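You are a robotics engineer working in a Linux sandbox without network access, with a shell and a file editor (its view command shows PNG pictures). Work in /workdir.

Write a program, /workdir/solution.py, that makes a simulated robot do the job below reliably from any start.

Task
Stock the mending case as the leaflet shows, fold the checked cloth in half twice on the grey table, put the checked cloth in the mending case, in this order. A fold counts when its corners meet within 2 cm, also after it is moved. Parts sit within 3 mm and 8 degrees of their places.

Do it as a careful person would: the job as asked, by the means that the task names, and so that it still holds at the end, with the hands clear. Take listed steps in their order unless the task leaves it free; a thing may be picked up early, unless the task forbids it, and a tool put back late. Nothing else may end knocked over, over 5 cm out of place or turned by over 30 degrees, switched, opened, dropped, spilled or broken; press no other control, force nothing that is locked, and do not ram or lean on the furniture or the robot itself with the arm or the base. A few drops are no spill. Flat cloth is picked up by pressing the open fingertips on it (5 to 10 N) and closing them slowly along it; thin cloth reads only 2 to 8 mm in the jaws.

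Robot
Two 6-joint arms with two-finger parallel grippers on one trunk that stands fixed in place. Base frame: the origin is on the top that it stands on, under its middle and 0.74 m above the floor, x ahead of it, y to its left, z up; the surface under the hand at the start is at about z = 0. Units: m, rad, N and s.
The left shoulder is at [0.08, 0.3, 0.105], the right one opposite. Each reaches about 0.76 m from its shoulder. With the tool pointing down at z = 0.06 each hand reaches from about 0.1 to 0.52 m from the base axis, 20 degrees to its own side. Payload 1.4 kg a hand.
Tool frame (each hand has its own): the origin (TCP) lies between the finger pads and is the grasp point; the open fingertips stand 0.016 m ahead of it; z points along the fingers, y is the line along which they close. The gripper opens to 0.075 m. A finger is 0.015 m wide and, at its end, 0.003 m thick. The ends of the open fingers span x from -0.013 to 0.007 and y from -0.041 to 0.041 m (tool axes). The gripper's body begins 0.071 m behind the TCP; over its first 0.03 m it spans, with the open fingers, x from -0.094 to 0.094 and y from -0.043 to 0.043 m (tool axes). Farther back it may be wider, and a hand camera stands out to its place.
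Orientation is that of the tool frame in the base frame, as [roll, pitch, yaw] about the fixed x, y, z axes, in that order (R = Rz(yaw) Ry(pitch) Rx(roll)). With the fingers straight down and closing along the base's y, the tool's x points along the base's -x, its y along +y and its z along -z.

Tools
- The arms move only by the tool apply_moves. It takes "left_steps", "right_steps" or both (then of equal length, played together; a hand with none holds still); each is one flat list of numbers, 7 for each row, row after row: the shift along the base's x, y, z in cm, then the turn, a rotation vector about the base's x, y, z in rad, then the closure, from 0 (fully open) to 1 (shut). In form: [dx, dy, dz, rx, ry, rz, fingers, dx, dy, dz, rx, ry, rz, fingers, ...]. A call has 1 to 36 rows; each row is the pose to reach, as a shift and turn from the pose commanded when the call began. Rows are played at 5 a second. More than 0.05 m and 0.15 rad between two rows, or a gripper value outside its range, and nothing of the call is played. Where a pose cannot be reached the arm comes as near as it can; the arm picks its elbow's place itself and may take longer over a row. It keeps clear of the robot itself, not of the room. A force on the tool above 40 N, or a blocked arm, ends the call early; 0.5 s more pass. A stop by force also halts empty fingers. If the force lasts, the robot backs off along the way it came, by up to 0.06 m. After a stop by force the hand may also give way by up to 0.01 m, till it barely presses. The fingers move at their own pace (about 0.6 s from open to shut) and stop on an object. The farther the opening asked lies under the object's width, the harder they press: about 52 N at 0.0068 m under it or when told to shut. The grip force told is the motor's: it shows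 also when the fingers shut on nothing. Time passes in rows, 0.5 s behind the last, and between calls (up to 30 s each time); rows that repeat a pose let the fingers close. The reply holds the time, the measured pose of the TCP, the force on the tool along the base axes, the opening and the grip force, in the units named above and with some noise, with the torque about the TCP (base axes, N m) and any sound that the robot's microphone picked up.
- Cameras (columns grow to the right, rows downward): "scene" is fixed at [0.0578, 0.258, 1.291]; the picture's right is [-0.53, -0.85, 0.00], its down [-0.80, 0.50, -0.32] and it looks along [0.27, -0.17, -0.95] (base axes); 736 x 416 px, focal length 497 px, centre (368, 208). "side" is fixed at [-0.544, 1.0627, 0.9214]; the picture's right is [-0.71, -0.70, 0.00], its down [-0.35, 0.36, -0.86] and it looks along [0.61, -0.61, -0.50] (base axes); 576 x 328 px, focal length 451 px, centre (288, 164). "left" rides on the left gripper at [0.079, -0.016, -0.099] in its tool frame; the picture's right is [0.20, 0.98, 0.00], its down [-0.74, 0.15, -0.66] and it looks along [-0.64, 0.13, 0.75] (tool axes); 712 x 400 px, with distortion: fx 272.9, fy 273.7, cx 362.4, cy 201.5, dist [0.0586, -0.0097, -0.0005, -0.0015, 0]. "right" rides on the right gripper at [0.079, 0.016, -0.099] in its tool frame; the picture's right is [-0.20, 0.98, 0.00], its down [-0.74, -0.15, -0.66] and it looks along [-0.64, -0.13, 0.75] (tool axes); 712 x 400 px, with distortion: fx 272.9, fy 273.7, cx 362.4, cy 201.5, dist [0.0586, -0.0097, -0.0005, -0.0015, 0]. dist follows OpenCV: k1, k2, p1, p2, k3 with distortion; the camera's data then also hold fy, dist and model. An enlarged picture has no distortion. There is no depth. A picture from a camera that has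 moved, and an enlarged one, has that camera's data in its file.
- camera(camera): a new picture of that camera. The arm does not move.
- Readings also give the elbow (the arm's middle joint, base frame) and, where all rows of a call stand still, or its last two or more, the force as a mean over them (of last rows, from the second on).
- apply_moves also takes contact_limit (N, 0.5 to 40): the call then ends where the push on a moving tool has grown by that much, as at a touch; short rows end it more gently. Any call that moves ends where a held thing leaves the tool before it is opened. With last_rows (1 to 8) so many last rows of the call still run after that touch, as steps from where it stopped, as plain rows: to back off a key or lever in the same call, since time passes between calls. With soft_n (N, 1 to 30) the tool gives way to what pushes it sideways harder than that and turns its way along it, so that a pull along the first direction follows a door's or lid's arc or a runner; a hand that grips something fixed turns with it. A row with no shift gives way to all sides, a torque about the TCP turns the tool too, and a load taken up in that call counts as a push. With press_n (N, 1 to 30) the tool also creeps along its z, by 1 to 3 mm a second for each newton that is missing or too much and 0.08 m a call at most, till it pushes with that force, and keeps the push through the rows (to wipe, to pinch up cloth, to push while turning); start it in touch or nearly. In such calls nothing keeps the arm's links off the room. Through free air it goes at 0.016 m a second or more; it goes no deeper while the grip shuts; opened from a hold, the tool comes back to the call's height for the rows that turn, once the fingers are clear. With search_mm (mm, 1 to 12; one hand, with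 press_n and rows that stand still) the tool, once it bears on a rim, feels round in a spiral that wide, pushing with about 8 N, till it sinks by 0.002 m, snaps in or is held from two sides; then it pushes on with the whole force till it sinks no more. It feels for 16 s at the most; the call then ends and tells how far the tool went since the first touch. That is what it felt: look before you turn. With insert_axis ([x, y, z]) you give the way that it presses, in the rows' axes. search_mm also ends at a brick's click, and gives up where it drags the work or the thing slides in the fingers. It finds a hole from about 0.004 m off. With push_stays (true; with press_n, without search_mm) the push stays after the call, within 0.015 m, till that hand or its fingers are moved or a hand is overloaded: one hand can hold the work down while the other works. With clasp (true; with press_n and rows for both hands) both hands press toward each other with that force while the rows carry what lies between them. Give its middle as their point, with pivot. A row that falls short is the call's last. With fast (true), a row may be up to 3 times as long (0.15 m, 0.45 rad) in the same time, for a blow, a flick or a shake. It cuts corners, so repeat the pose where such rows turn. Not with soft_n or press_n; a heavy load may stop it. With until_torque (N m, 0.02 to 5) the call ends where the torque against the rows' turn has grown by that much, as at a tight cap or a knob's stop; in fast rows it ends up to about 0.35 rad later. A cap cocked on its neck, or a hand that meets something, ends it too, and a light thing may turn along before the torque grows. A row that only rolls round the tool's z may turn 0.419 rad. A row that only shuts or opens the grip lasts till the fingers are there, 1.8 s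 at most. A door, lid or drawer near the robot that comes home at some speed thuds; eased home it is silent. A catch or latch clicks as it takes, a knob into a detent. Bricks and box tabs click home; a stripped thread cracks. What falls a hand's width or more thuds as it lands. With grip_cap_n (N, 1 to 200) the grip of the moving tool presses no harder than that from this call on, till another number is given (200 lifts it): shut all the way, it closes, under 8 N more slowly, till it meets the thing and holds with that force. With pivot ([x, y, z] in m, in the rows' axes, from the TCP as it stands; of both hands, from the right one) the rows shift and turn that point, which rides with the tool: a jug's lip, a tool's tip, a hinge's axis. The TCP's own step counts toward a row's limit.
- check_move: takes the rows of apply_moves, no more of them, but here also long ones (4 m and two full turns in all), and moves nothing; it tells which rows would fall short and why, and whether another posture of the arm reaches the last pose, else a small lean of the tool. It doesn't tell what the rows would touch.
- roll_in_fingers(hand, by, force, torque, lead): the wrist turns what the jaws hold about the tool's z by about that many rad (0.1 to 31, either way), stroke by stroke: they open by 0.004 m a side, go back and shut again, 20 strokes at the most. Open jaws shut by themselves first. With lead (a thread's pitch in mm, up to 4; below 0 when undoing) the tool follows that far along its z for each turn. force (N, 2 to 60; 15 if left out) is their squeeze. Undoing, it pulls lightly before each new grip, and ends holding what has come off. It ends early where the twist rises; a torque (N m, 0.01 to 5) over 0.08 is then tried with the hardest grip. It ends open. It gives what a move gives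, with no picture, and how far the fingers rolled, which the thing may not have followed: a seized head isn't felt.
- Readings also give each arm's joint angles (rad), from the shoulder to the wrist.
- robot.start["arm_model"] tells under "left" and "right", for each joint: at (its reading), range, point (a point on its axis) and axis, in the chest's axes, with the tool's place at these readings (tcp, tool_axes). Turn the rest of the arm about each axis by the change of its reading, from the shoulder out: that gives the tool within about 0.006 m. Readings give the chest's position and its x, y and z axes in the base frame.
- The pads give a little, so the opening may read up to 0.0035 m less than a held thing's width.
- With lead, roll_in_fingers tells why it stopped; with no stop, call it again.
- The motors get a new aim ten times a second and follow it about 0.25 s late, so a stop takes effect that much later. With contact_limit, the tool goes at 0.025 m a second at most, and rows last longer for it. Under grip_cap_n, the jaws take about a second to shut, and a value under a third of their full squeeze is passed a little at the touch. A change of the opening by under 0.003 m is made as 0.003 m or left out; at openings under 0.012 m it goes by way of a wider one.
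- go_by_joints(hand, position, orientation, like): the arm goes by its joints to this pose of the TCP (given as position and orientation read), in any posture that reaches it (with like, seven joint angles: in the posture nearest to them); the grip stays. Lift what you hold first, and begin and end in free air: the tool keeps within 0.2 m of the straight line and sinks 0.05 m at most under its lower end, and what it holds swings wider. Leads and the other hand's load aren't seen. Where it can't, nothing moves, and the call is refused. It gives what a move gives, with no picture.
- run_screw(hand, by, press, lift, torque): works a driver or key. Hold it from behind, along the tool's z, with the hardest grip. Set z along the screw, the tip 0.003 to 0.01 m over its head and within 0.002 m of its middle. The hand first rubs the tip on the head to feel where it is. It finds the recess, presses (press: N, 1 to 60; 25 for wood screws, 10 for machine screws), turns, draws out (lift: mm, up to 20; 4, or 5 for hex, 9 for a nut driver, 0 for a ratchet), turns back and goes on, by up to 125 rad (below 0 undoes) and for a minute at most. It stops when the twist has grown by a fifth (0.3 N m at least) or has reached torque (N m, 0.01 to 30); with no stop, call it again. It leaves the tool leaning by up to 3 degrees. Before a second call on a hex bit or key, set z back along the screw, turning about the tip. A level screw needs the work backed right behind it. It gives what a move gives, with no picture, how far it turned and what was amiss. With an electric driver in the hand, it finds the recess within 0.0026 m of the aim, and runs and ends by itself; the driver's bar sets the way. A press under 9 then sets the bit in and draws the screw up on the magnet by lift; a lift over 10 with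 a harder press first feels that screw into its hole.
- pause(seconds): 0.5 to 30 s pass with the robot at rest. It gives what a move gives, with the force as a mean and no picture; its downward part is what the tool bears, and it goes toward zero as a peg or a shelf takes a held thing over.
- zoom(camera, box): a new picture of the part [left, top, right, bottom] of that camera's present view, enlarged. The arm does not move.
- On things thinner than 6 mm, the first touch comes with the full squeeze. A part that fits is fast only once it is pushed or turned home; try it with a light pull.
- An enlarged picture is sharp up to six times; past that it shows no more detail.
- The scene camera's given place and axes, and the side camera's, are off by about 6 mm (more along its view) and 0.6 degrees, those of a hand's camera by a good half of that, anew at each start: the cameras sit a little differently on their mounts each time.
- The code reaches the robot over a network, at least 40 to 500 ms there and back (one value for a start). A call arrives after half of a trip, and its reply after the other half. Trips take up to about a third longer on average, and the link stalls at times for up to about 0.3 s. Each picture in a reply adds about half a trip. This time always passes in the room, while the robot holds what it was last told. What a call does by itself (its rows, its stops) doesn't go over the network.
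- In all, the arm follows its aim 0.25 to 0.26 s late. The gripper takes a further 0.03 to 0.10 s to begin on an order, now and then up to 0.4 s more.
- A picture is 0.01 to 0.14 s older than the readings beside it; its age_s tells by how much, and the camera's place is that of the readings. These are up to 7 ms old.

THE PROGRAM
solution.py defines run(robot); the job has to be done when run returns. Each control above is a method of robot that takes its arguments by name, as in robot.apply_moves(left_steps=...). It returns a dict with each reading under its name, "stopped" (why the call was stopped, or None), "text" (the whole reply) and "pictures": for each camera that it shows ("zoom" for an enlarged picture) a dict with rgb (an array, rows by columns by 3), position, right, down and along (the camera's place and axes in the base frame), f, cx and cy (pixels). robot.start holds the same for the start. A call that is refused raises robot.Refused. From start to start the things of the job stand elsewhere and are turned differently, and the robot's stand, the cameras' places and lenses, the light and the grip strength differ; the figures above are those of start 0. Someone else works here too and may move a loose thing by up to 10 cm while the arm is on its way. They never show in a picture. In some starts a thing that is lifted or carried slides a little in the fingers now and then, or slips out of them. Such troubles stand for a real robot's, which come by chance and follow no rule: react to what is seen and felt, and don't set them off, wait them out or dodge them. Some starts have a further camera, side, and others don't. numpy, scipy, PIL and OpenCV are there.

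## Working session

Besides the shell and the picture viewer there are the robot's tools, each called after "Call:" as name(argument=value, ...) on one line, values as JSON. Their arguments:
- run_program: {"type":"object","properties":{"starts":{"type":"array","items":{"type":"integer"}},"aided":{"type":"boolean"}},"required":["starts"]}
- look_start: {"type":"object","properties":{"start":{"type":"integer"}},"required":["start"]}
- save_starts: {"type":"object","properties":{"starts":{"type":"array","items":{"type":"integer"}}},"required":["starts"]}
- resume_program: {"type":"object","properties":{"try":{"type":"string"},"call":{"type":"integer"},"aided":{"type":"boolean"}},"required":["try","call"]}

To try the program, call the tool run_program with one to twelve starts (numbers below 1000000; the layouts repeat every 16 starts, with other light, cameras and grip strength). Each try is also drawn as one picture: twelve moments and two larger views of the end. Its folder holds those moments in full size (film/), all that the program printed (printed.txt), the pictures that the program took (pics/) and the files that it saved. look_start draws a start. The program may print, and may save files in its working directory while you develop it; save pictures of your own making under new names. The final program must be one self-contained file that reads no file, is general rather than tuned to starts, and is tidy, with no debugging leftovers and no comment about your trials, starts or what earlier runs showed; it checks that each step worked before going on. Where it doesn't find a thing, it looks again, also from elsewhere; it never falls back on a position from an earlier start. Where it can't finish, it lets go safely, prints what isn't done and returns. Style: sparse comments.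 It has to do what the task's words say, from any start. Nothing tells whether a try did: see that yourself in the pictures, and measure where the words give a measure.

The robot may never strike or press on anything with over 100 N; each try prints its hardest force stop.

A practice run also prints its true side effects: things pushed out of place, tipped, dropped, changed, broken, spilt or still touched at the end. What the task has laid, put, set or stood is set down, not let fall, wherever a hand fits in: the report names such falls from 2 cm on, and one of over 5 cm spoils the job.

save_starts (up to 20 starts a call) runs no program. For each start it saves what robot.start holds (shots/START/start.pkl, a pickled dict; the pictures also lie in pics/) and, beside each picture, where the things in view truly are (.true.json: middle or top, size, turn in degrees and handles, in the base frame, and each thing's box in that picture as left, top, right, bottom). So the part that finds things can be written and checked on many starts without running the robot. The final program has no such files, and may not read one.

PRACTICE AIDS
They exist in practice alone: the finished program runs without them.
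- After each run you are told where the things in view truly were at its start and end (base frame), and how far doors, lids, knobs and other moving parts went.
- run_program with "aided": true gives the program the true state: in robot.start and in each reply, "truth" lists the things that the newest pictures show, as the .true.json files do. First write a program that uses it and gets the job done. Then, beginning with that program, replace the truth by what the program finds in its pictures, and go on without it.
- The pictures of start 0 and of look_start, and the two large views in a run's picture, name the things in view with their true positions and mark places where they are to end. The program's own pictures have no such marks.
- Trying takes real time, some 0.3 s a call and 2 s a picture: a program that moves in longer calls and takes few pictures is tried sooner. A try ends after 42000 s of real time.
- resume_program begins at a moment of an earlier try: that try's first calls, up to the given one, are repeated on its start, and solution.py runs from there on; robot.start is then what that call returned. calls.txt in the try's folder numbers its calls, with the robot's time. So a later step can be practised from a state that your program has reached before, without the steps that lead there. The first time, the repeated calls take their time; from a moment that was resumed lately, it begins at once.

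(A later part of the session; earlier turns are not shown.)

```bash
cd /workdir && echo "VAR={n:dict(look=1) for n in range(300)}" > x/var.py && python3 bx.py x/var.py x/c18.py && python3 -u mock.py 0 2 6 9 13
```

```text
2278 lines
== 0
16 26s  slide [0.3    0.1698 0.    ] -0.2 left right [0.36 0.34 0.32 0.29] [0.36 0.1  0.28 0.05] expect sheet [300. 170.] 0.00 [340. 340.] 0.93
32 60s  TIGHT r ['fold', 'make', 'take_up', 'pinch'] 4 [ 0.5  -0.02  0.03] own 185 range 0.34
33 62s  TIGHT r ['make', 'take_up', 'pinch', 'squeeze'] 4 [ 0.5  -0.02  0.03] own 173 range 0.23
34 66s  TIGHT r ['make', 'take_up', 'pinch', 'carry'] 5 [ 0.49 -0.02  0.03] own 164 range 0.17
63 137s  TIGHT l ['fold_twice', 'fold', 'arrange', 'slide'] 11 [ 0.26 -0.03  0.06] own 36 range 0.51
65 144s  slide [0.28   0.1348 0.    ] -1.5708 left [0.29 0.05 0.12 0.1 ] expect sheet [233. 175.] -0.79 [166. 333.] 1.00
75 165s  slide [0.28   0.1348 0.    ] -0.7854 left [0.3  0.3  0.42 0.17] expect sheet [289. 131.] -1.57 [166. 333.] 1.00
101 230s  TIGHT r ['make', 'stroke_open', 'stroke', 'pin_and_open'] 12 [ 0.27 -0.03  0.07] own 164 range 0.72
105 240s  TIGHT r ['make', 'stroke_open', 'stroke', 'pin_and_open'] 11 [ 0.28 -0.05  0.07] own 169 range 0.74
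122 276s  slide [0.4443 0.1248 0.    ] -1.5708 left [0.32 0.22 0.49 0.17] expect sheet [444. 125.] -1.57 [166. 166.] 1.00
130 290s  TIGHT r ['stow', 'draw_in', 'pinch_peak', 'follow'] -17 [ 0.48 -0.03  0.  ] own 161 range 0.47
131 292s  TIGHT r ['stow', 'draw_in', 'pinch_peak', 'squeeze'] -16 [ 0.48 -0.02  0.  ] own 152 range 0.41
132 296s  TIGHT r ['stow', 'draw_in', 'pinch_peak', 'carry'] -8 [ 0.36 -0.04  0.03] own 133 range 0.31
133 298s  TIGHT r ['persist', 'stow', 'draw_in', 'carry'] 9 [ 0.47 -0.01  0.05] own 92 range 0.08
== 2
16 26s  slide [0.3    0.0378 0.    ] -0.2 left right [0.32 0.11 0.32 0.16] [ 0.32 -0.13  0.28 -0.08] expect sheet [300.  38.] 0.00 [340. 340.] 0.93
64 145s  slide [0.28   0.0028 0.    ] -1.5708 left right [0.32 0.17 0.4  0.  ] [ 0.32 -0.07  0.16  0.  ] expect sheet [280.   3.] -1.57 [166. 333.] 1.00
112 261s  slide [ 0.3984 -0.1026  0.    ] -1.5708 right [ 0.4   0.04  0.4  -0.14] expect sheet [ 398. -103.] -1.57 [166. 166.] 1.00
119 272s  TIGHT r ['pinch_peak', 'settle', 'quiver', 'follow'] 9 [ 0.57 -0.14  0.09] own 109 range 0.15
120 275s  TIGHT r ['stow', 'draw_in', 'pinch_peak', 'follow'] -14 [ 0.57 -0.14  0.01] own 121 range 0.21
121 277s  TIGHT r ['stow', 'draw_in', 'pinch_peak', 'squeeze'] -10 [ 0.57 -0.14  0.01] own 143 range 0.33
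122 281s  TIGHT r ['stow', 'draw_in', 'pinch_peak', 'carry'] -2 [ 0.57 -0.11  0.13] own 123 range 0.22
== 6
16 27s  slide [0.3   0.168 0.   ] -0.2 left right [0.36 0.34 0.32 0.29] [0.36 0.1  0.28 0.05] expect sheet [300. 168.] 0.00 [340. 340.] 0.93
32 62s  TIGHT r ['fold', 'make', 'take_up', 'pinch'] 5 [ 0.5  -0.02  0.03] own 184 range 0.33
33 64s  TIGHT r ['make', 'take_up', 'pinch', 'squeeze'] 5 [ 0.5  -0.02  0.03] own 171 range 0.22
34 68s  TIGHT r ['make', 'take_up', 'pinch', 'carry'] 6 [ 0.49 -0.02  0.03] own 162 range 0.16
65 145s  slide [0.28  0.133 0.   ] -1.5708 left [0.28 0.05 0.12 0.13] expect sheet [241. 191.] -0.79 [166. 333.] 1.00
75 167s  slide [0.28  0.133 0.   ] -0.7854 left [0.31 0.27 0.39 0.12] expect sheet [285. 120.] -1.57 [166. 333.] 1.00
97 223s  TIGHT r ['fold_twice', 'fold', 'make', 'stroke_open'] 11 [ 0.24 -0.03  0.07] own 117 range 1.13
105 242s  TIGHT r ['make', 'stroke_open', 'stroke', 'pin_and_open'] 12 [ 0.27 -0.05  0.08] own 170 range 0.74
123 280s  slide [0.4349 0.123  0.    ] -1.5708 left [0.36 0.22 0.5  0.12] expect sheet [454. 117.] -1.57 [166. 166.] 1.00
132 300s  TIGHT r ['stow', 'draw_in', 'pinch_peak', 'follow'] -15 [ 0.5  -0.03  0.02] own 163 range 0.48
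133 302s  TIGHT r ['stow', 'draw_in', 'pinch_peak', 'squeeze'] -16 [ 0.48 -0.03  0.  ] own 154 range 0.43
134 307s  TIGHT r ['stow', 'draw_in', 'pinch_peak', 'carry'] -13 [ 0.48 -0.02  0.  ] own 135 range 0.32
135 308s  TIGHT r ['persist', 'stow', 'draw_in', 'carry'] 4 [ 0.48 -0.02  0.04] own 83 range 0.02
== 9
16 26s  slide [0.3    0.0552 0.    ] -0.2 left right [0.35 0.14 0.32 0.17] [ 0.35 -0.1   0.28 -0.06] expect sheet [300.  55.] 0.00 [340. 340.] 0.93
65 144s  slide [0.28   0.0202 0.    ] -1.5708 left right [0.32 0.19 0.4  0.02] [ 0.32 -0.05  0.16  0.02] expect sheet [280.  20.] -1.57 [166. 333.] 1.00
114 259s  slide [ 0.434 -0.071  0.   ] -1.5708 left [ 0.32  0.1   0.47 -0.02] expect sheet [434. -71.] -1.57 [166. 166.] 1.00
121 273s  TIGHT r ['pinch_peak', 'settle', 'quiver', 'follow'] 10 [ 0.6  -0.12  0.09] own 107 range 0.12
122 276s  TIGHT r ['stow', 'draw_in', 'pinch_peak', 'follow'] -11 [ 0.6  -0.12  0.02] own 111 range 0.14
123 278s  TIGHT r ['stow', 'draw_in', 'pinch_peak', 'squeeze'] -11 [ 0.59 -0.12  0.01] own 113 range 0.16
124 282s  TIGHT r ['stow', 'draw_in', 'pinch_peak', 'carry'] 3 [ 0.58 -0.09  0.12] own 105 range 0.12
== 13
5 3s  TIGHT r ['stand_aside', 'go_to_any', 'travel', 'follow'] -29 [ 0.15 -0.72  0.29] own 153 range 0.22
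17 30s  slide [0.3    0.0743 0.    ] -0.2 left right [0.32 0.18 0.32 0.19] [ 0.32 -0.06  0.28 -0.04] expect sheet [300.  74.] 0.00 [340. 340.] 0.93
67 150s  slide [0.28   0.0393 0.    ] -1.5708 left right [0.32 0.21 0.4  0.04] [ 0.32 -0.03  0.16  0.04] expect sheet [280.  39.] -1.57 [166. 333.] 1.00
82 182s  TIGHT r ['fold', 'make', 'take_up', 'pinch'] 3 [ 0.41 -0.17  0.05] own 215 range 0.68
83 184s  TIGHT r ['make', 'take_up', 'pinch', 'squeeze'] 3 [ 0.4  -0.17  0.05] own 213 range 0.66
84 188s  TIGHT r ['make', 'take_up', 'pinch', 'carry'] 5 [ 0.39 -0.17  0.05] own 212 range 0.64
116 264s  slide [ 0.3969 -0.0363  0.    ] -1.5708 left [ 0.39  0.11  0.43 -0.06] expect sheet [397. -36.] -1.57 [166. 166.] 1.00
124 279s  TIGHT r ['stow', 'draw_in', 'pinch_peak', 'follow'] -14 [ 0.57 -0.08  0.01] own 96 range 0.1
125 281s  TIGHT r ['stow', 'draw_in', 'pinch_peak', 'squeeze'] -10 [ 0.57 -0.07  0.01] own 116 range 0.21
126 285s  TIGHT r ['stow', 'draw_in', 'pinch_peak', 'carry'] 3 [ 0.56 -0.03  0.12] own 94 range 0.09
```

```bash
cd /workdir && cat > e.py <<'E'
from ed import *
f='7_cloth.py'
between(f,"def astride(","class Folder",'''def astride(corner, lean, inward, height, gap):
    """The pose over a corner with the inner fingertip at this place and the outer one a little lower."""
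    turn = rot(-.003 / max(gap + .003, .024) * Y)
    return corner @ at_tip([inward, 0, height] - gap / 2 * turn @ X, turn @ hand_down(-PI / 2, lean))


''')
between(f,"        arm.set_opening(opening)\n        arm.travel(astride","        arm.look(); dev_cloth('shut')",'''        leans = np.arange(0, .9, .02)
        tools = astride(peak, leans, depth, .025, opening)
        lean = leans[(arm.reaches(tools, .08) + np.minimum(arm.clearance(tools, opening), .015)).argmax()]
        arm.set_opening(opening)
        arm.travel(*arm.leaning([astride(peak, lean, depth, .05, opening)]))
        arm.settle(astride(peak, lean, depth, .025, opening))
        corner = find_corner([arm.look()], place(peak), *(peak[:3, :3] @ unit(X + side * Y) for side in (1, -1)))
        dev('NOTE peak', lean, corner is not None and apply(inverse(peak), corner) * 1000)  #D
        arm.follow([arm.pressing(astride(peak, lean, depth, height, opening), share * T['force'])
                    for height, share in ((.014, 0), (.008, 0), (.004, .3), (.004, .7), (.004, 1), (.004, 1))])
        squeeze(self.rig, {arm: lambda gap: arm.pressing(
            astride(peak, lean, depth + min(opening - gap, T['lead']), .004, gap), T['force'])}, opening, 0, T['cap'])
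''')
sub(f,"flat(apply(self.tray, .265 * X))","flat(apply(self.tray, [.265, .02, 0]))")
sub('5_robot.py',"[-.06, -.01]) - .002","[-.06, -.01]) - .002")
E
python3 e.py; python3 bx.py x/var.py x/c18.py && python3 -u mock.py 0 2 9 | grep -v "take_up\|stroke"
```

```text
2280 lines
== 0
16 26s  slide [0.3    0.1698 0.    ] -0.2 left right [0.36 0.34 0.32 0.29] [0.36 0.1  0.28 0.05] expect sheet [300. 170.] 0.00 [340. 340.] 0.93
63 137s  TIGHT l ['fold_twice', 'fold', 'arrange', 'slide'] 11 [ 0.26 -0.03  0.06] own 36 range 0.51
65 144s  slide [0.28   0.1348 0.    ] -1.5708 left [0.29 0.05 0.12 0.1 ] expect sheet [233. 175.] -0.79 [166. 333.] 1.00
75 165s  slide [0.28   0.1348 0.    ] -0.7854 left [0.3  0.3  0.42 0.17] expect sheet [289. 131.] -1.57 [166. 333.] 1.00
122 276s  slide [0.4243 0.1248 0.    ] -1.5708 left [0.4  0.22 0.49 0.06] expect sheet [437.  99.] -1.57 [166. 166.] 1.00
131 295s  TIGHT r ['stow', 'draw_in', 'pinch_peak', 'follow'] -14 [ 0.47 -0.03  0.01] own 158 range 0.46
132 297s  TIGHT r ['stow', 'draw_in', 'pinch_peak', 'squeeze'] -18 [ 0.46 -0.03  0.01] own 160 range 0.47
133 301s  TIGHT r ['stow', 'draw_in', 'pinch_peak', 'carry'] -11 [ 0.47 -0.03  0.01] own 141 range 0.36
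134 303s  TIGHT r ['persist', 'stow', 'draw_in', 'carry'] 1 [ 0.46 -0.02  0.02] own 93 range 0.08
== 2
16 26s  slide [0.3    0.0378 0.    ] -0.2 left right [0.32 0.11 0.32 0.16] [ 0.32 -0.13  0.28 -0.08] expect sheet [300.  38.] 0.00 [340. 340.] 0.93
64 145s  slide [0.28   0.0028 0.    ] -1.5708 left right [0.32 0.17 0.4  0.  ] [ 0.32 -0.07  0.16  0.  ] expect sheet [280.   3.] -1.57 [166. 333.] 1.00
112 261s  slide [ 0.3784 -0.1028  0.    ] -1.5708 right [ 0.41  0.03  0.37 -0.15] expect sheet [ 378. -103.] -1.57 [166. 166.] 1.00
120 275s  TIGHT r ['stow', 'draw_in', 'pinch_peak', 'follow'] 6 [ 0.55 -0.14  0.02] own 131 range 0.28
121 277s  TIGHT r ['stow', 'draw_in', 'pinch_peak', 'squeeze'] 11 [ 0.55 -0.14  0.02] own 148 range 0.4
== 9
16 26s  slide [0.3    0.0552 0.    ] -0.2 left right [0.35 0.14 0.32 0.17] [ 0.35 -0.1   0.28 -0.06] expect sheet [300.  55.] 0.00 [340. 340.] 0.93
65 144s  slide [0.28   0.0202 0.    ] -1.5708 left right [0.32 0.19 0.4  0.02] [ 0.32 -0.05  0.16  0.02] expect sheet [280.  20.] -1.57 [166. 333.] 1.00
113 256s  TIGHT l ['stow', 'arrange', 'slide', 'carry'] 83 [0.52 0.06 0.12] own 188 range 0.02
114 259s  slide [ 0.414 -0.071  0.   ] -1.5708 left [ 0.32  0.1   0.47 -0.02] expect sheet [420. -65.] -1.57 [166. 166.] 1.00
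122 275s  TIGHT r ['stow', 'draw_in', 'pinch_peak', 'follow'] -1 [ 0.58 -0.12  0.01] own 115 range 0.18
123 277s  TIGHT r ['stow', 'draw_in', 'pinch_peak', 'squeeze'] 4 [ 0.58 -0.11  0.01] own 130 range 0.27
```

```bash
cd /workdir && sed -i 's/\[.265, .02, 0\]/[.275, .02, 0]/' src/7_cloth.py && python3 bx.py x/var.py x/c18.py
```

```text
2280 lines
```

Call:
run_program(starts=[0,2,6,9,13,45], aided=true)

```text
start 0: the program ran to its end; ended at 604 s after 266 calls; force stops 0; side effects: none; picture: runs/135_start0/film.png
truly, at the start (base frame, m): cotton spool middle [0.608, -0.289, 0.017], turned -85.0 degrees; cotton spool middle [0.57, -0.341, 0.017], turned -99.0 degrees; cotton spool middle [0.171, -0.197, 0.017], turned 55.0 degrees; cotton spool middle [0.337, -0.315, 0.017], turned 88.0 degrees; cotton spool middle [0.617, -0.213, 0.017], turned -111.0 degrees; pin pot middle [0.293, -0.381, 0.013], turned 149.0 degrees; thimble middle [0.333, -0.47, 0.011], turned -112.0 degrees; needle tube middle [0.398, -0.299, 0.031], turned 33.0 degrees; tape measure middle [0.475, -0.467, 0.008], turned -158.0 degrees; checked cloth middle [0.386, 0.232, 0.001], its own corners [[0.227, 0.417, 0.002], [0.205, 0.084, 0.001], [0.536, 0.055, 0.001], [0.559, 0.388, 0.001]], 100% lying open; grey table top [0.348, 0.08, 0.0], turned -90.0 degrees; mending case top [0.441, -0.142, 0.005], turned -90.0 degrees; mending case middle [0.398, -0.142, 0.017], turned -90.0 degrees; mending kit leaflet middle [0.647, 0.203, 0.143], turned -90.0 degrees
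truly, at the end (base frame, m): cotton spool middle [0.608, -0.289, 0.017], turned -85.0 degrees; cotton spool middle [0.57, -0.341, 0.017], turned -99.0 degrees; cotton spool middle [0.171, -0.197, 0.017], turned 55.0 degrees; cotton spool middle [0.337, -0.315, 0.017], turned 88.0 degrees; cotton spool middle [0.617, -0.213, 0.017], turned -111.0 degrees; pin pot middle [0.293, -0.381, 0.013], turned 149.0 degrees; thimble middle [0.333, -0.47, 0.011], turned -112.0 degrees; needle tube middle [0.398, -0.299, 0.031], turned 33.0 degrees; tape measure middle [0.475, -0.467, 0.008], turned -158.0 degrees; checked cloth middle [0.467, -0.171, 0.01], its own corners [[0.417, -0.094, 0.011], [0.386, -0.092, 0.006], [0.39, -0.092, 0.008], [0.403, -0.079, 0.012]], 26% lying open; grey table top [0.348, 0.08, 0.0], turned -90.0 degrees; mending case top [0.441, -0.142, 0.005], turned -90.0 degrees; mending kit leaflet middle [0.647, 0.203, 0.143], turned -90.0 degrees

start 2: the program ran to its end; ended at 390 s after 207 calls; force stops 0; side effects: none; picture: runs/135_start2/film.png
truly, at the start (base frame, m): cotton spool middle [0.306, -0.59, 0.017], turned 42.0 degrees; cotton spool middle [0.118, -0.582, 0.017], turned -128.0 degrees; cotton spool middle [0.396, -0.587, 0.017], turned -150.0 degrees; cotton spool middle [-0.015, -0.398, 0.017], turned 23.0 degrees; cotton spool middle [0.114, -0.524, 0.017], turned 66.0 degrees; pin pot middle [0.403, -0.642, 0.013], turned 72.0 degrees; thimble middle [0.24, -0.616, 0.011], turned 137.0 degrees; needle tube middle [0.537, -0.478, 0.031], turned -17.0 degrees; tape measure middle [0.127, -0.659, 0.008], turned 171.0 degrees; checked cloth middle [0.277, -0.04, 0.001], its own corners [[0.059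, 0.07, 0.002], [0.166, -0.246, 0.001], [0.483, -0.146, 0.001], [0.377, 0.17, 0.001]], 100% lying open; grey table top [0.298, -0.17, 0.0], turned -90.0 degrees; mending case top [0.391, -0.392, 0.005], turned -90.0 degrees; mending case middle [0.348, -0.392, 0.017], turned -90.0 degrees; mending kit leaflet middle [0.613, -0.023, 0.143], turned -88.0 degrees
truly, at the end (base frame, m): cotton spool middle [0.306, -0.59, 0.017], turned 42.0 degrees; cotton spool middle [0.118, -0.582, 0.017], turned -128.0 degrees; cotton spool middle [0.396, -0.587, 0.017], turned -150.0 degrees; cotton spool middle [-0.015, -0.398, 0.017], turned 23.0 degrees; cotton spool middle [0.114, -0.524, 0.017], turned 66.0 degrees; pin pot middle [0.403, -0.642, 0.013], turned 72.0 degrees; thimble middle [0.24, -0.616, 0.011], turned 137.0 degrees; needle tube middle [0.537, -0.478, 0.031], turned -17.0 degrees; tape measure middle [0.127, -0.659, 0.008], turned 171.0 degrees; checked cloth middle [0.42, -0.412, 0.011], its own corners [[0.351, -0.328, 0.017], [0.347, -0.333, 0.006], [0.355, -0.323, 0.007], [0.349, -0.327, 0.016]], 26% lying open; grey table top [0.298, -0.17, 0.0], turned -90.0 degrees; mending case top [0.391, -0.392, 0.005], turned -90.0 degrees; mending case middle [0.348, -0.392, 0.017], turned -90.0 degrees

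start 6: the program ran to its end; ended at 569 s after 317 calls; force stops 0; side effects: none; picture: runs/135_start6/film.png
truly, at the start (base frame, m): cotton spool middle [0.381, -0.362, 0.017], turned -148.0 degrees; cotton spool middle [0.199, -0.219, 0.017], turned 176.0 degrees; cotton spool middle [0.358, -0.48, 0.017], turned -150.0 degrees; cotton spool middle [0.137, -0.377, 0.017], turned 28.0 degrees; cotton spool middle [0.444, -0.449, 0.017], turned 179.0 degrees; pin pot middle [0.237, -0.303, 0.013], turned 19.0 degrees; thimble middle [0.129, -0.243, 0.011], turned -41.0 degrees; needle tube middle [0.496, -0.3, 0.031], turned -67.0 degrees; tape measure middle [0.555, -0.318, 0.008], turned -37.0 degrees; checked cloth middle [0.4, 0.235, 0.001], its own corners [[0.222, 0.401, 0.002], [0.237, 0.067, 0.001], [0.569, 0.076, 0.001], [0.554, 0.409, 0.001]], 100% lying open; grey table top [0.348, 0.08, 0.0], turned -90.0 degrees; mending case top [0.441, -0.142, 0.005], turned -90.0 degrees; mending case middle [0.398, -0.142, 0.017], turned -90.0 degrees; mending kit leaflet middle [0.666, 0.253, 0.143], turned -89.0 degrees
truly, at the end (base frame, m): cotton spool middle [0.381, -0.362, 0.017], turned -148.0 degrees; cotton spool middle [0.199, -0.219, 0.017], turned 176.0 degrees; cotton spool middle [0.358, -0.48, 0.017], turned -150.0 degrees; cotton spool middle [0.137, -0.377, 0.017], turned 28.0 degrees; cotton spool middle [0.444, -0.449, 0.017], turned 179.0 degrees; pin pot middle [0.237, -0.303, 0.013], turned 19.0 degrees; thimble middle [0.129, -0.243, 0.011], turned -41.0 degrees; needle tube middle [0.496, -0.3, 0.031], turned -67.0 degrees; tape measure middle [0.555, -0.318, 0.008], turned -37.0 degrees; checked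 cloth middle [0.459, -0.152, 0.01], its own corners [[0.396, -0.059, 0.019], [0.397, -0.065, 0.006], [0.401, -0.055, 0.007], [0.392, -0.062, 0.017]], 27% lying open; grey table top [0.348, 0.08, 0.0], turned -90.0 degrees; mending case top [0.441, -0.142, 0.005], turned -90.0 degrees; mending case middle [0.398, -0.142, 0.017], turned -90.0 degrees

start 9: the program ran to its end; ended at 448 s after 209 calls; force stops 0; side effects: none; picture: runs/135_start9/film.png
truly, at the start (base frame, m): cotton spool middle [0.367, -0.557, 0.017], turned -92.0 degrees; cotton spool middle [0.422, -0.606, 0.017], turned 103.0 degrees; cotton spool middle [0.454, -0.67, 0.017], turned 170.0 degrees; cotton spool middle [0.14, -0.508, 0.017], turned 2.0 degrees; cotton spool middle [0.188, -0.489, 0.017], turned 12.0 degrees; pin pot middle [0.661, -0.443, 0.013], turned 84.0 degrees; thimble middle [0.395, -0.515, 0.011], turned 91.0 degrees; needle tube middle [0.45, -0.559, 0.031], turned -173.0 degrees; tape measure middle [0.298, -0.525, 0.008], turned -175.0 degrees; checked cloth middle [0.336, 0.042, 0.001], its own corners [[0.105, 0.118, 0.002], [0.256, -0.179, 0.001], [0.555, -0.034, 0.001], [0.404, 0.264, 0.001]], 100% lying open; grey table top [0.348, -0.12, 0.0], turned -90.0 degrees; mending case top [0.441, -0.342, 0.005], turned -90.0 degrees; mending kit leaflet middle [0.66, 0.069, 0.143], turned -92.0 degrees; mending case middle [0.398, -0.342, 0.017], turned -90.0 degrees
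truly, at the end (base frame, m): cotton spool middle [0.367, -0.557, 0.017], turned -92.0 degrees; cotton spool middle [0.422, -0.606, 0.017], turned 103.0 degrees; cotton spool middle [0.454, -0.67, 0.017], turned 170.0 degrees; cotton spool middle [0.14, -0.508, 0.017], turned 2.0 degrees; cotton spool middle [0.188, -0.489, 0.017], turned 12.0 degrees; pin pot middle [0.661, -0.443, 0.013], turned 84.0 degrees; thimble middle [0.395, -0.515, 0.011], turned 91.0 degrees; needle tube middle [0.45, -0.559, 0.031], turned -173.0 degrees; tape measure middle [0.298, -0.525, 0.008], turned -175.0 degrees; checked cloth middle [0.456, -0.369, 0.01], its own corners [[0.365, -0.297, 0.015], [0.377, -0.304, 0.006], [0.374, -0.302, 0.007], [0.372, -0.288, 0.014]], 27% lying open; grey table top [0.348, -0.12, 0.0], turned -90.0 degrees; mending case top [0.441, -0.342, 0.005], turned -90.0 degrees; mending case middle [0.398, -0.342, 0.017], turned -90.0 degrees

start 13: the program ran to its end; ended at 427 s after 215 calls; force stops 0; side effects: none; picture: runs/135_start13/film.png
truly, at the start (base frame, m): cotton spool middle [0.056, -0.473, 0.017], turned -27.0 degrees; cotton spool middle [0.288, -0.62, 0.017], turned 107.0 degrees; cotton spool middle [0.468, -0.498, 0.017], turned 150.0 degrees; cotton spool middle [0.14, -0.47, 0.017], turned 128.0 degrees; cotton spool middle [0.198, -0.545, 0.017], turned -156.0 degrees; pin pot middle [0.396, -0.567, 0.013], turned 113.0 degrees; thimble middle [0.585, -0.343, 0.011], turned 150.0 degrees; needle tube middle [0.487, -0.581, 0.031], turned -117.0 degrees; tape measure middle [0.256, -0.475, 0.008], turned 70.0 degrees; checked cloth middle [0.334, 0.066, 0.001], its own corners [[0.168, 0.244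, 0.002], [0.159, -0.089, 0.001], [0.491, -0.105, 0.001], [0.5, 0.229, 0.001]], 100% lying open; grey table top [0.298, -0.07, 0.0], turned -90.0 degrees; mending case top [0.391, -0.292, 0.005], turned -90.0 degrees; mending kit leaflet middle [0.613, 0.055, 0.143], turned -87.0 degrees
truly, at the end (base frame, m): cotton spool middle [0.056, -0.473, 0.017], turned -27.0 degrees; cotton spool middle [0.288, -0.62, 0.017], turned 107.0 degrees; cotton spool middle [0.468, -0.498, 0.017], turned 150.0 degrees; cotton spool middle [0.14, -0.47, 0.017], turned 128.0 degrees; cotton spool middle [0.198, -0.545, 0.017], turned -156.0 degrees; pin pot middle [0.396, -0.567, 0.013], turned 113.0 degrees; thimble middle [0.585, -0.343, 0.011], turned 150.0 degrees; needle tube middle [0.487, -0.581, 0.031], turned -117.0 degrees; tape measure middle [0.256, -0.475, 0.008], turned 70.0 degrees; checked cloth middle [0.417, -0.309, 0.009], its own corners [[0.345, -0.231, 0.016], [0.344, -0.227, 0.006], [0.344, -0.22, 0.008], [0.344, -0.221, 0.016]], 27% lying open; grey table top [0.298, -0.07, 0.0], turned -90.0 degrees; mending case top [0.391, -0.292, 0.005], turned -90.0 degrees; mending kit leaflet middle [0.613, 0.055, 0.143], turned -87.0 degrees

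start 45: the program ran to its end; ended at 420 s after 218 calls; force stops 0; side effects: none; picture: runs/135_start45/film.png
truly, at the start (base frame, m): cotton spool middle [0.056, -0.473, 0.017], turned -27.0 degrees; cotton spool middle [0.288, -0.62, 0.017], turned 107.0 degrees; cotton spool middle [0.468, -0.498, 0.017], turned 150.0 degrees; cotton spool middle [0.14, -0.47, 0.017], turned 128.0 degrees; cotton spool middle [0.198, -0.545, 0.017], turned -156.0 degrees; pin pot middle [0.396, -0.567, 0.013], turned 113.0 degrees; thimble middle [0.585, -0.343, 0.011], turned 150.0 degrees; needle tube middle [0.487, -0.581, 0.031], turned -117.0 degrees; tape measure middle [0.256, -0.475, 0.008], turned 70.0 degrees; checked cloth middle [0.334, 0.066, 0.001], its own corners [[0.168, 0.244, 0.002], [0.159, -0.089, 0.001], [0.491, -0.105, 0.001], [0.5, 0.229, 0.001]], 100% lying open; grey table top [0.298, -0.07, 0.0], turned -90.0 degrees; mending case top [0.391, -0.292, 0.005], turned -90.0 degrees; mending kit leaflet middle [0.613, 0.055, 0.143], turned -87.0 degrees
truly, at the end (base frame, m): cotton spool middle [0.056, -0.473, 0.017], turned -27.0 degrees; cotton spool middle [0.288, -0.62, 0.017], turned 107.0 degrees; cotton spool middle [0.468, -0.498, 0.017], turned 150.0 degrees; cotton spool middle [0.14, -0.47, 0.017], turned 128.0 degrees; cotton spool middle [0.198, -0.545, 0.017], turned -156.0 degrees; pin pot middle [0.396, -0.567, 0.013], turned 113.0 degrees; thimble middle [0.585, -0.343, 0.011], turned 150.0 degrees; needle tube middle [0.487, -0.581, 0.031], turned -117.0 degrees; tape measure middle [0.256, -0.475, 0.008], turned 70.0 degrees; checked cloth middle [0.416, -0.322, 0.011], its own corners [[0.332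, -0.241, 0.007], [0.334, -0.256, 0.007], [0.339, -0.251, 0.007], [0.339, -0.24, 0.006]], 25% lying open; grey table top [0.298, -0.07, 0.0], turned -90.0 degrees; mending case top [0.391, -0.292, 0.005], turned -90.0 degrees; mending kit leaflet middle [0.613, 0.055, 0.143], turned -87.0 degrees
```

```bash
cd /workdir && ./ls2 135 v; grep -h "NOTE peak\|overhang" runs/135*/log.txt
```

```text
135/0 g2.6/2.2 M13 M12 M13 M13 g8.4/3.1 she[3:-26,-19,1 2:-11,-28,-5 1:-8,-26,-6]M32 she[3:-21,24,1 2:-29,8,-5 1:-27,5,-6]M31 shu[3:-22,23,3 2:-30,8,-4 1:-27,5,-5]M31 g3.6 lif[3:-20,25,3 2:-29,10,-4 1:-27,8,-5]M32 lai[3:-14,15,1 2:-27,2,-3 1:-31,2,-5]M31 g3.6 she[3:-14,15,1 2:-27,2,-3 1:-31,2,-5]M31 TROUBLE there is no room to slide the cloth [('persist', 2145), ('stow', 2124), ('slide', 2019)] she[3:-14,15,1 2:-27,2,-3 1:-31,2,-5]M31 TROUBLE there is no room to slide the cloth [('persist', 2145), ('stow', 2124), ('slide', 2019)] she[3:-14,15,1 2:-27,2,-3 1:-31,2,-5]M31 TROUBLE there is no room to slide the cloth [('persist', 2145), ('stow', 2124), ('slide', 2019)] she[3:-14,15,1 2:-27,2,-3 1:-31,2,-5]M31 TROUBLE there is no room to slide the cloth [('persist', 2145), ('stow', 2124), ('slide', 2019)] CRASH Trouble('there is no room to slide the cloth') [('run', 2279), ('persist', 2150), ('persist', 2145), ('stow', 2124), ('slide', 2019)]
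135/13 g2.2/2.8 M11 M11 g2.8/1.8 she[3:-3,-2,0 2:-4,-1,-7 1:1,2,-8]M9 she[3:-3,3,-1 2:-3,4,-8 1:1,-1,-9]M9 shu[3:-3,5,-1 2:-3,6,-8 1:1,1,-9]M10 g11.2 lif[3:-4,5,0 2:-4,6,-8 1:0,1,-9]M10 lai[3:-3,10,0 2:-2,11,-8 1:-2,4,-10]M13 g11.0 she[3:-1,10,0 2:-1,11,-8 1:-1,4,-10]M13 TROUBLE there is no room to slide the cloth [('persist', 2145), ('stow', 2124), ('slide', 2019)] she[3:-1,10,0 2:-1,11,-8 1:-1,4,-10]M13 TROUBLE there is no room to slide the cloth [('persist', 2145), ('stow', 2124), ('slide', 2019)] she[3:-1,10,0 2:-1,11,-8 1:-1,4,-10]M13 TROUBLE there is no room to slide the cloth [('persist', 2145), ('stow', 2124), ('slide', 2019)] she[3:-1,10,0 2:-1,11,-8 1:-1,4,-10]M13 TROUBLE there is no room to slide the cloth [('persist', 2145), ('stow', 2124), ('slide', 2019)] CRASH Trouble('there is no room to slide the cloth') [('run', 2279), ('persist', 2150), ('persist', 2145), ('stow', 2124), ('slide', 2019)]
135/2 g2.8/2.8 M14 M14 g2.8/3.4 she[3:3,0,-1 2:-3,6,-9 1:8,4,-9]M12 she[3:-1,-4,-2 2:4,2,-10 1:2,-10,-10]M14 shu[3:-1,-2,-2 2:4,4,-11 1:2,-8,-11]M13 g3.4 lif[3:-1,1,-2 2:4,6,-12 1:1,-5,-12]M14 lai[3:-1,2,-1 2:5,6,-9 1:-3,-4,-10]M12 g3.4 she[3:-2,1,-1 2:4,5,-10 1:-4,-5,-11]M12 TROUBLE there is no room to slide the cloth [('persist', 2145), ('stow', 2124), ('slide', 2019)] she[3:-2,1,-1 2:4,5,-10 1:-4,-5,-11]M12 TROUBLE there is no room to slide the cloth [('persist', 2145), ('stow', 2124), ('slide', 2019)] she[3:-2,1,-1 2:4,5,-10 1:-4,-5,-11]M12 TROUBLE there is no room to slide the cloth [('persist', 2145), ('stow', 2124), ('slide', 2019)] she[3:-2,1,-1 2:4,5,-10 1:-4,-5,-11]M12 TROUBLE there is no room to slide the cloth [('persist', 2145), ('stow', 2124), ('slide', 2019)] CRASH Trouble('there is no room to slide the cloth') [('run', 2279), ('persist', 2150), ('persist',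 2145), ('stow', 2124), ('slide', 2019)]
135/45 g2.7/2.6 M14 M14 g3.4/2.7 she[3:-4,3,-2 2:6,4,-2 1:14,-2,-2]M18 she[3:3,4,-2 2:4,-5,-2 1:0,-13,-2]M17 shu[3:4,4,-2 2:6,-5,-2 1:1,-14,-2]M18 g3.8 lif[3:4,4,-2 2:6,-5,-2 1:2,-14,-2]M18 lai[3:7,2,-1 2:7,-10,0 1:1,-15,0]M18 g3.7 she[3:7,1,-1 2:7,-10,0 1:2,-15,0]M16 TROUBLE there is no room to slide the cloth [('persist', 2145), ('stow', 2124), ('slide', 2019)] she[3:7,1,-1 2:7,-10,0 1:2,-15,0]M16 TROUBLE there is no room to slide the cloth [('persist', 2145), ('stow', 2124), ('slide', 2019)] she[3:7,1,-1 2:7,-10,0 1:2,-15,0]M16 TROUBLE there is no room to slide the cloth [('persist', 2145), ('stow', 2124), ('slide', 2019)] she[3:7,1,-1 2:7,-10,0 1:2,-15,0]M16 TROUBLE there is no room to slide the cloth [('persist', 2145), ('stow', 2124), ('slide', 2019)] CRASH Trouble('there is no room to slide the cloth') [('run', 2279), ('persist', 2150), ('persist', 2145), ('stow', 2124), ('slide', 2019)]
135/6 g2.7/2.5 M15 M15 M15 M14 g3.0/3.2 she[3:7,-4,0 2:-2,3,-7 1:8,2,-8]M13 she[3:-4,-7,-1 2:2,1,-9 1:1,-8,-10]M12 she[3:-5,-7,-1 2:3,1,-9 1:0,-8,-10]M13 shu[3:-5,-5,0 2:1,3,-10 1:-1,-6,-11]M14 g2.0 lif[3:-6,-5,0 2:0,2,-10 1:-2,-7,-11]M13 lai[3:-4,-3,-2 2:5,4,-12 1:1,-6,-13]M15 g2.0 she[3:-4,-3,-2 2:5,4,-12 1:1,-6,-13]M15 TROUBLE there is no room to slide the cloth [('persist', 2145), ('stow', 2124), ('slide', 2019)] she[3:-4,-3,-2 2:5,4,-12 1:1,-6,-13]M15 TROUBLE there is no room to slide the cloth [('persist', 2145), ('stow', 2124), ('slide', 2019)] she[3:-4,-3,-2 2:5,4,-12 1:1,-6,-13]M15 TROUBLE there is no room to slide the cloth [('persist', 2145), ('stow', 2124), ('slide', 2019)] she[3:-4,-3,-2 2:5,4,-12 1:1,-6,-13]M15 TROUBLE there is no room to slide the cloth [('persist', 2145), ('stow', 2124), ('slide', 2019)] CRASH Trouble('there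 is no room to slide the cloth') [('run', 2279), ('persist', 2150), ('persist', 2145), ('stow', 2124), ('slide', 2019)]
135/9 g2.0/2.7 M9 M9 g3.2/2.6 she[3:-10,-4,-2 2:4,-1,-7 1:6,4,-8]M18 she[3:1,9,-2 2:5,-4,-7 1:10,-6,-8]M18 shu[3:2,9,-2 2:6,-4,-7 1:11,-7,-8]M19 g3.7 lif[3:2,9,-2 2:6,-4,-7 1:11,-6,-8]M18 lai[3:7,9,-1 2:9,-5,-7 1:12,-7,-8]M18 g3.7 she[3:7,9,-1 2:9,-5,-8 1:12,-7,-9]M18 TROUBLE there is no room to slide the cloth [('persist', 2145), ('stow', 2124), ('slide', 2019)] she[3:7,9,-1 2:9,-5,-8 1:12,-7,-9]M18 TROUBLE there is no room to slide the cloth [('persist', 2145), ('stow', 2124), ('slide', 2019)] she[3:7,9,-1 2:9,-5,-8 1:12,-7,-9]M18 TROUBLE there is no room to slide the cloth [('persist', 2145), ('stow', 2124), ('slide', 2019)] she[3:7,9,-1 2:9,-5,-8 1:12,-7,-9]M18 TROUBLE there is no room to slide the cloth [('persist', 2145), ('stow', 2124), ('slide', 2019)] CRASH Trouble('there is no room to slide the cloth') [('run', 2279), ('persist', 2150), ('persist', 2145), ('stow', 2124), ('slide', 2019)]
239 472s  NOTE peak 0.5 [ -5.2 -21.4   0. ]
253 510s  NOTE overhang 7.8
258 536s  NOTE overhang 7.8
261 559s  NOTE overhang 7.8
264 581s  NOTE overhang 7.9
190 314s  NOTE peak 0.06 [  5.7 -16.4   0. ]
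204 344s  NOTE overhang 5.1
207 364s  NOTE overhang 5.6
210 385s  NOTE overhang 5.7
213 406s  NOTE overhang 5.8
183 280s  NOTE peak 0.0 [  3.2 -19.6   0. ]
196 308s  NOTE overhang 8.9
199 326s  NOTE overhang 8.6
202 347s  NOTE overhang 8.6
205 367s  NOTE overhang 8.6
191 303s  NOTE peak 0.06 [  7.1 -20.2   0. ]
205 333s  NOTE overhang 11.4
210 355s  NOTE overhang 11.4
213 378s  NOTE overhang 11.3
216 398s  NOTE overhang 11.4
260 398s  NOTE peak 0.46 [ 15.6 -15.8   0. ]
282 438s  NOTE overhang 37.9
291 473s  NOTE overhang 33.6
302 508s  NOTE overhang 45.6
315 544s  NOTE overhang 36.6
184 332s  NOTE peak 0.2 [  7.5 -30.5   0. ]
198 365s  NOTE overhang 2.437
201 387s  NOTE overhang 2.6319
204 408s  NOTE overhang 2.391
207 428s  NOTE overhang 2.6319
```

```bash
cd /workdir; python3 wv.py "135*" 6 320 "who=='pinch_peak' and k==0 or who=='draw_in' or who in ('survey','look_closer') and any(w=='stow' for w in m['who']) and n in (253,204,196,205,198,282,279,280,276,277,275,274)"; grep "cloth sheet" runs/135_start6/log.txt | cut -c1-70
```

```text
23
13 15s  cloth sheet [393. 237.] 0.01 [346. 339.] 0.92 | 222,401,2 237,
34 52s  cloth sheet [309. 171.] 1.57 [342. 344.] 0.92 | 143,340,2 151,
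104 139s  cloth sheet [358. 193.] 1.53 [360. 170.] 0.89 | 03:0,-15 z1,
123 175s  cloth sheet [288. 178.] 1.51 [350. 171.] 0.90 | 03:-1,-15 z1
141 207s  cloth sheet [389. 148.] 0.39 [343. 168.] 0.91 | 03:-14,-6 z1
171 257s  cloth sheet [286. 139.] 0.11 [344. 179.] 0.92 | 03:-14,-3 z1
230 345s  cloth sheet [342. 147.] 0.10 [179. 190.] 0.89 | @274,65 3:7,
243 370s  cloth sheet [449. 146.] 0.07 [187. 184.] 0.91 | @367,226 3:-
253 387s  cloth sheet [421. 136.] 1.56 [183. 189.] 0.90 | @346,222 3:-
282 438s  cloth sheet [ 468. -141.] 1.44 [177. 205.] 0.82 | @396,-60 3
291 473s  cloth sheet [ 465. -150.] 1.40 [167. 199.] 0.90 | @396,-60 3
302 508s  cloth sheet [ 470. -150.] 1.36 [188. 204.] 0.84 | @396,-60 3
315 544s  cloth sheet [ 461. -161.] 1.34 [185. 201.] 0.85 | @396,-60 3
```

View /workdir/v/a.png

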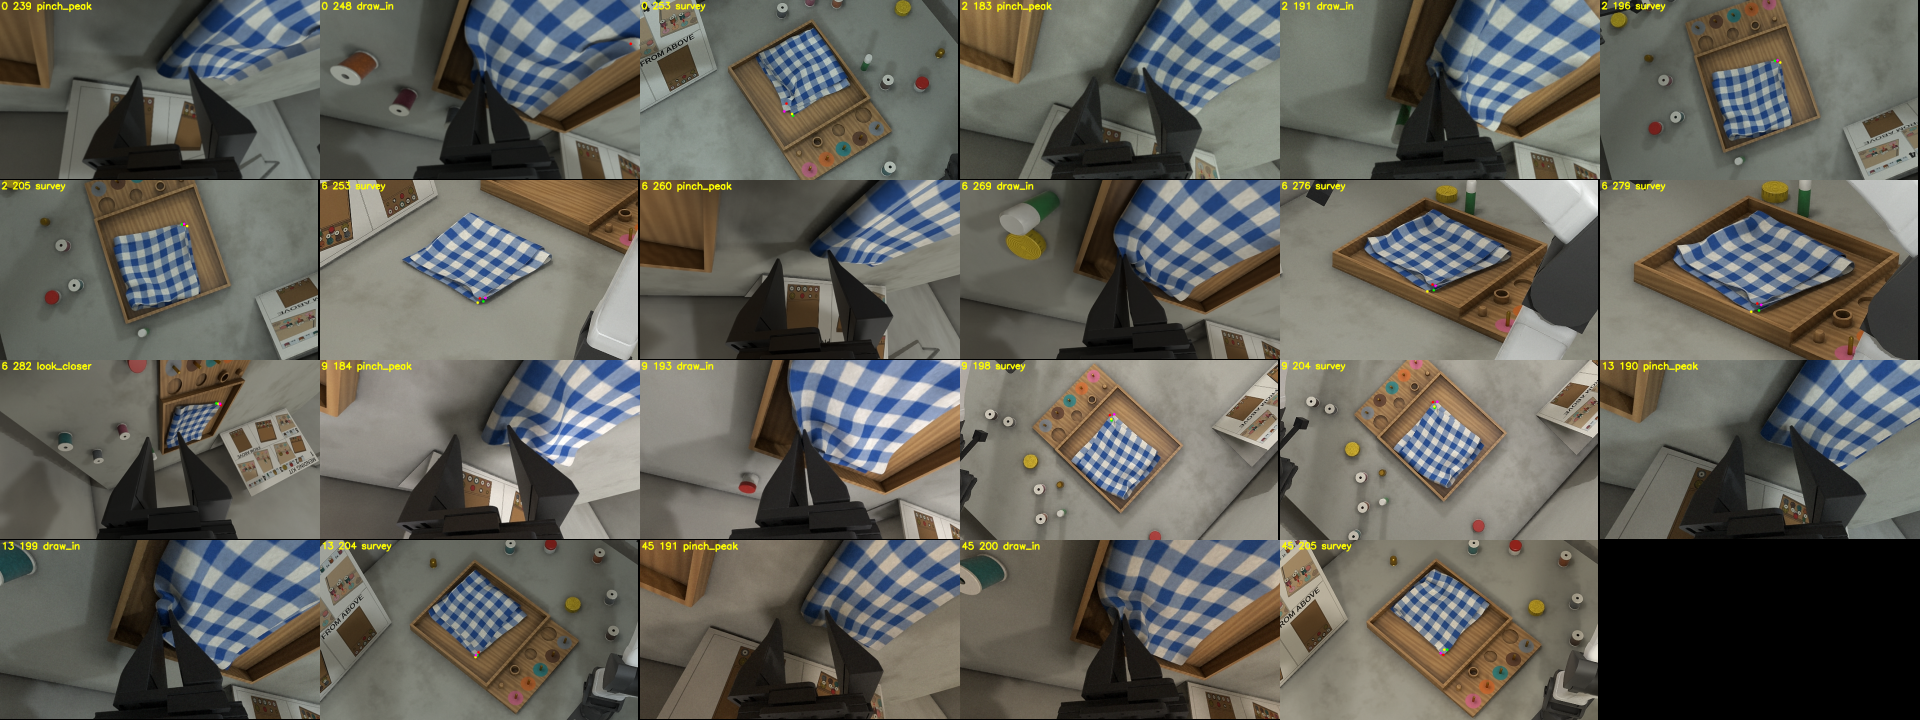

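```bash
cd /workdir && cat > e.py <<'E'
from ed import *
f='7_cloth.py'
sub(f,"arm.clearance(shifted(way, .01 * Z), 0, alone=True)","arm.clearance(shifted(way, (.01 + points[0, 2]) * Z), 0, alone=True)")
between(f,"        corner = find_corner([arm.look()], place(peak)","        arm.follow([arm.pressing(astride","        arm.look()  #D\n")
sub(f,"(-.105, -.008, 0), (-.11, -.055, 0), (-.09, -.095, 0)]","(-.102, -.008, 0), (-.106, -.055, 0), (-.086, -.095, 0)]")
sub(f,"at_tip([.025, 0, .043]","at_tip([.04, 0, .043]")
sub(f,"""        return abs(apply(inverse(self.tray), self.sheet.points())[:, :2]).max() - (CASE_SIDE - WALL)""",
"""        square = Sheet(inverse(self.tray) @ self.sheet.frame, [CLOTH / 2] * 2)
        return abs(square.points()[:, :2]).max() - (CASE_SIDE - WALL)""")
sub(f,"if self.overhang() < .002:","if self.overhang() < .004:")
sub(f,"if self.overhang() > .006:","if self.overhang() > .01:")
E
python3 e.py; grep -E "cloth sheet|now|corner|GAP|width|held|aim" runs/135_start0/log.txt | sed -n '20,60p' | cut -c1-170;  python3 wv.py "135_start0" 6 320 "150<n<225"
```

```text
67 133s     view 17 scene see_corners
68 133s     view 18 left see_corners
68 133s  corner l aim_at_other_end 0:-2,-5,1
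69 133s     view 19 right see_corners
69 133s  corner r aim_at_other_end 1:0,3,1
69 133s  held l0:30,35,45 l3:14,-3,11 r2:13,1,12 gaps 2.6 1.9
70 133s  now aimed 437,371,1 437,38,1 391,34,42 399,363,38 | 401,348,35 393,48,41
74 144s  now down 442,371,1 434,37,1 403,34,12 417,363,10 | 418,349,7 404,48,11
78 148s  now wide 442,371,1 434,37,1 418,32,4 431,359,4 | 436,351,9 417,43,14
82 153s  now open 442,371,1 434,37,1 418,32,4 431,359,4 | 437,351,35 417,42,31
89 167s  now flat 443,371,1 434,37,1 430,33,1 442,358,3 | 426,351,3 409,43,6
98 185s  cloth sheet [357. 200.] 1.54 [347. 166.] 0.92 | 03:0,-13 z1,3 12:-6,-5 z1,2 | max 13 0.016 0.52
112 218s  cloth sheet [260. 175.] 0.79 [346. 167.] 0.93 | 03:-9,-9 z1,3 12:-8,0 z1,2 | max 12 0.016 0.53
131 261s  cloth sheet [304. 110.] 0.04 [341. 168.] 0.93 | 03:-13,-1 z1,3 12:-6,6 z1,2 | max 13 0.016 0.51
161 313s  cloth sheet [284. 126.] 0.02 [342. 168.] 0.93 | 03:-13,0 z1,3 12:-5,5 z1,2 | max 13 0.016 0.52
171 335s     view 32 scene see_corners
172 335s     view 33 left see_corners
172 335s  corner l see_corners
173 335s     view 34 right see_corners
173 335s  corner r see_corners 0:3,0,1 3:-10,0,3
173 335s  NOTE width 158.0
177 347s  now pressed 458,46,1 127,40,1 122,45,2 445,45,2 | 435,187,2 440,67,2
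181 354s  now shut 436,65,15 136,41,1 134,43,3 437,59,28 | 429,186,2 433,70,3
184 359s  GAP 8.4 3.1
188 370s     view 39 scene see_corners
189 370s     view 40 right see_corners
189 370s  corner r see_corners 1:5,3,1 2:3,5,3
189 370s  held r0:0,-0,6 r3:-2,-1,-8 gaps 8.4 3.1
189 370s  aim [-20.8 -19.    0. ]
193 381s  now down 279,94,26 254,72,1 252,71,2 275,90,39 | 271,209,14 281,99,17
195 384s  now wide 280,106,33 251,72,1 248,71,2 252,85,26 | 265,208,16 270,98,13
199 389s  now open 249,94,28 245,70,1 242,68,2 228,78,5 | 254,210,52 260,92,54
206 403s  now open 255,102,7 250,75,1 247,72,2 231,80,8 | 266,211,53 275,93,45
211 414s  now open 258,105,7 250,79,1 247,77,2 232,86,8 | 268,210,55 265,75,46
219 430s  cloth sheet [324. 154.] 1.50 [172. 169.] 0.93 | @244,85 3:-26,-19,1 2:-11,-28,-5 1:-8,-26,-6 | max 32 0.025 0.26
232 459s  cloth sheet [422. 139.] 0.05 [172. 167.] 0.94 | @340,206 3:-21,24,1 2:-29,8,-5 1:-27,5,-6 | max 31 0.024 0.26
243 485s  GAP 3.6
248 500s  GAP 3.6
253 510s  cloth sheet [ 470. -171.] 1.52 [167. 170.] 0.93 | @399,-89 3:-14,15,1 2:-27,2,-3 1:-31,2,-5 | max 31 0.034 0.26
258 536s  cloth sheet [ 470. -171.] 1.52 [167. 170.] 0.93 | @399,-89 3:-14,15,1 2:-27,2,-3 1:-31,2,-5 | max 31 0.034 0.26
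261 559s  cloth sheet [ 470. -171.] 1.52 [167. 170.] 0.93 | @399,-89 3:-14,15,1 2:-27,2,-3 1:-31,2,-5 | max 31 0.034 0.26
17
```

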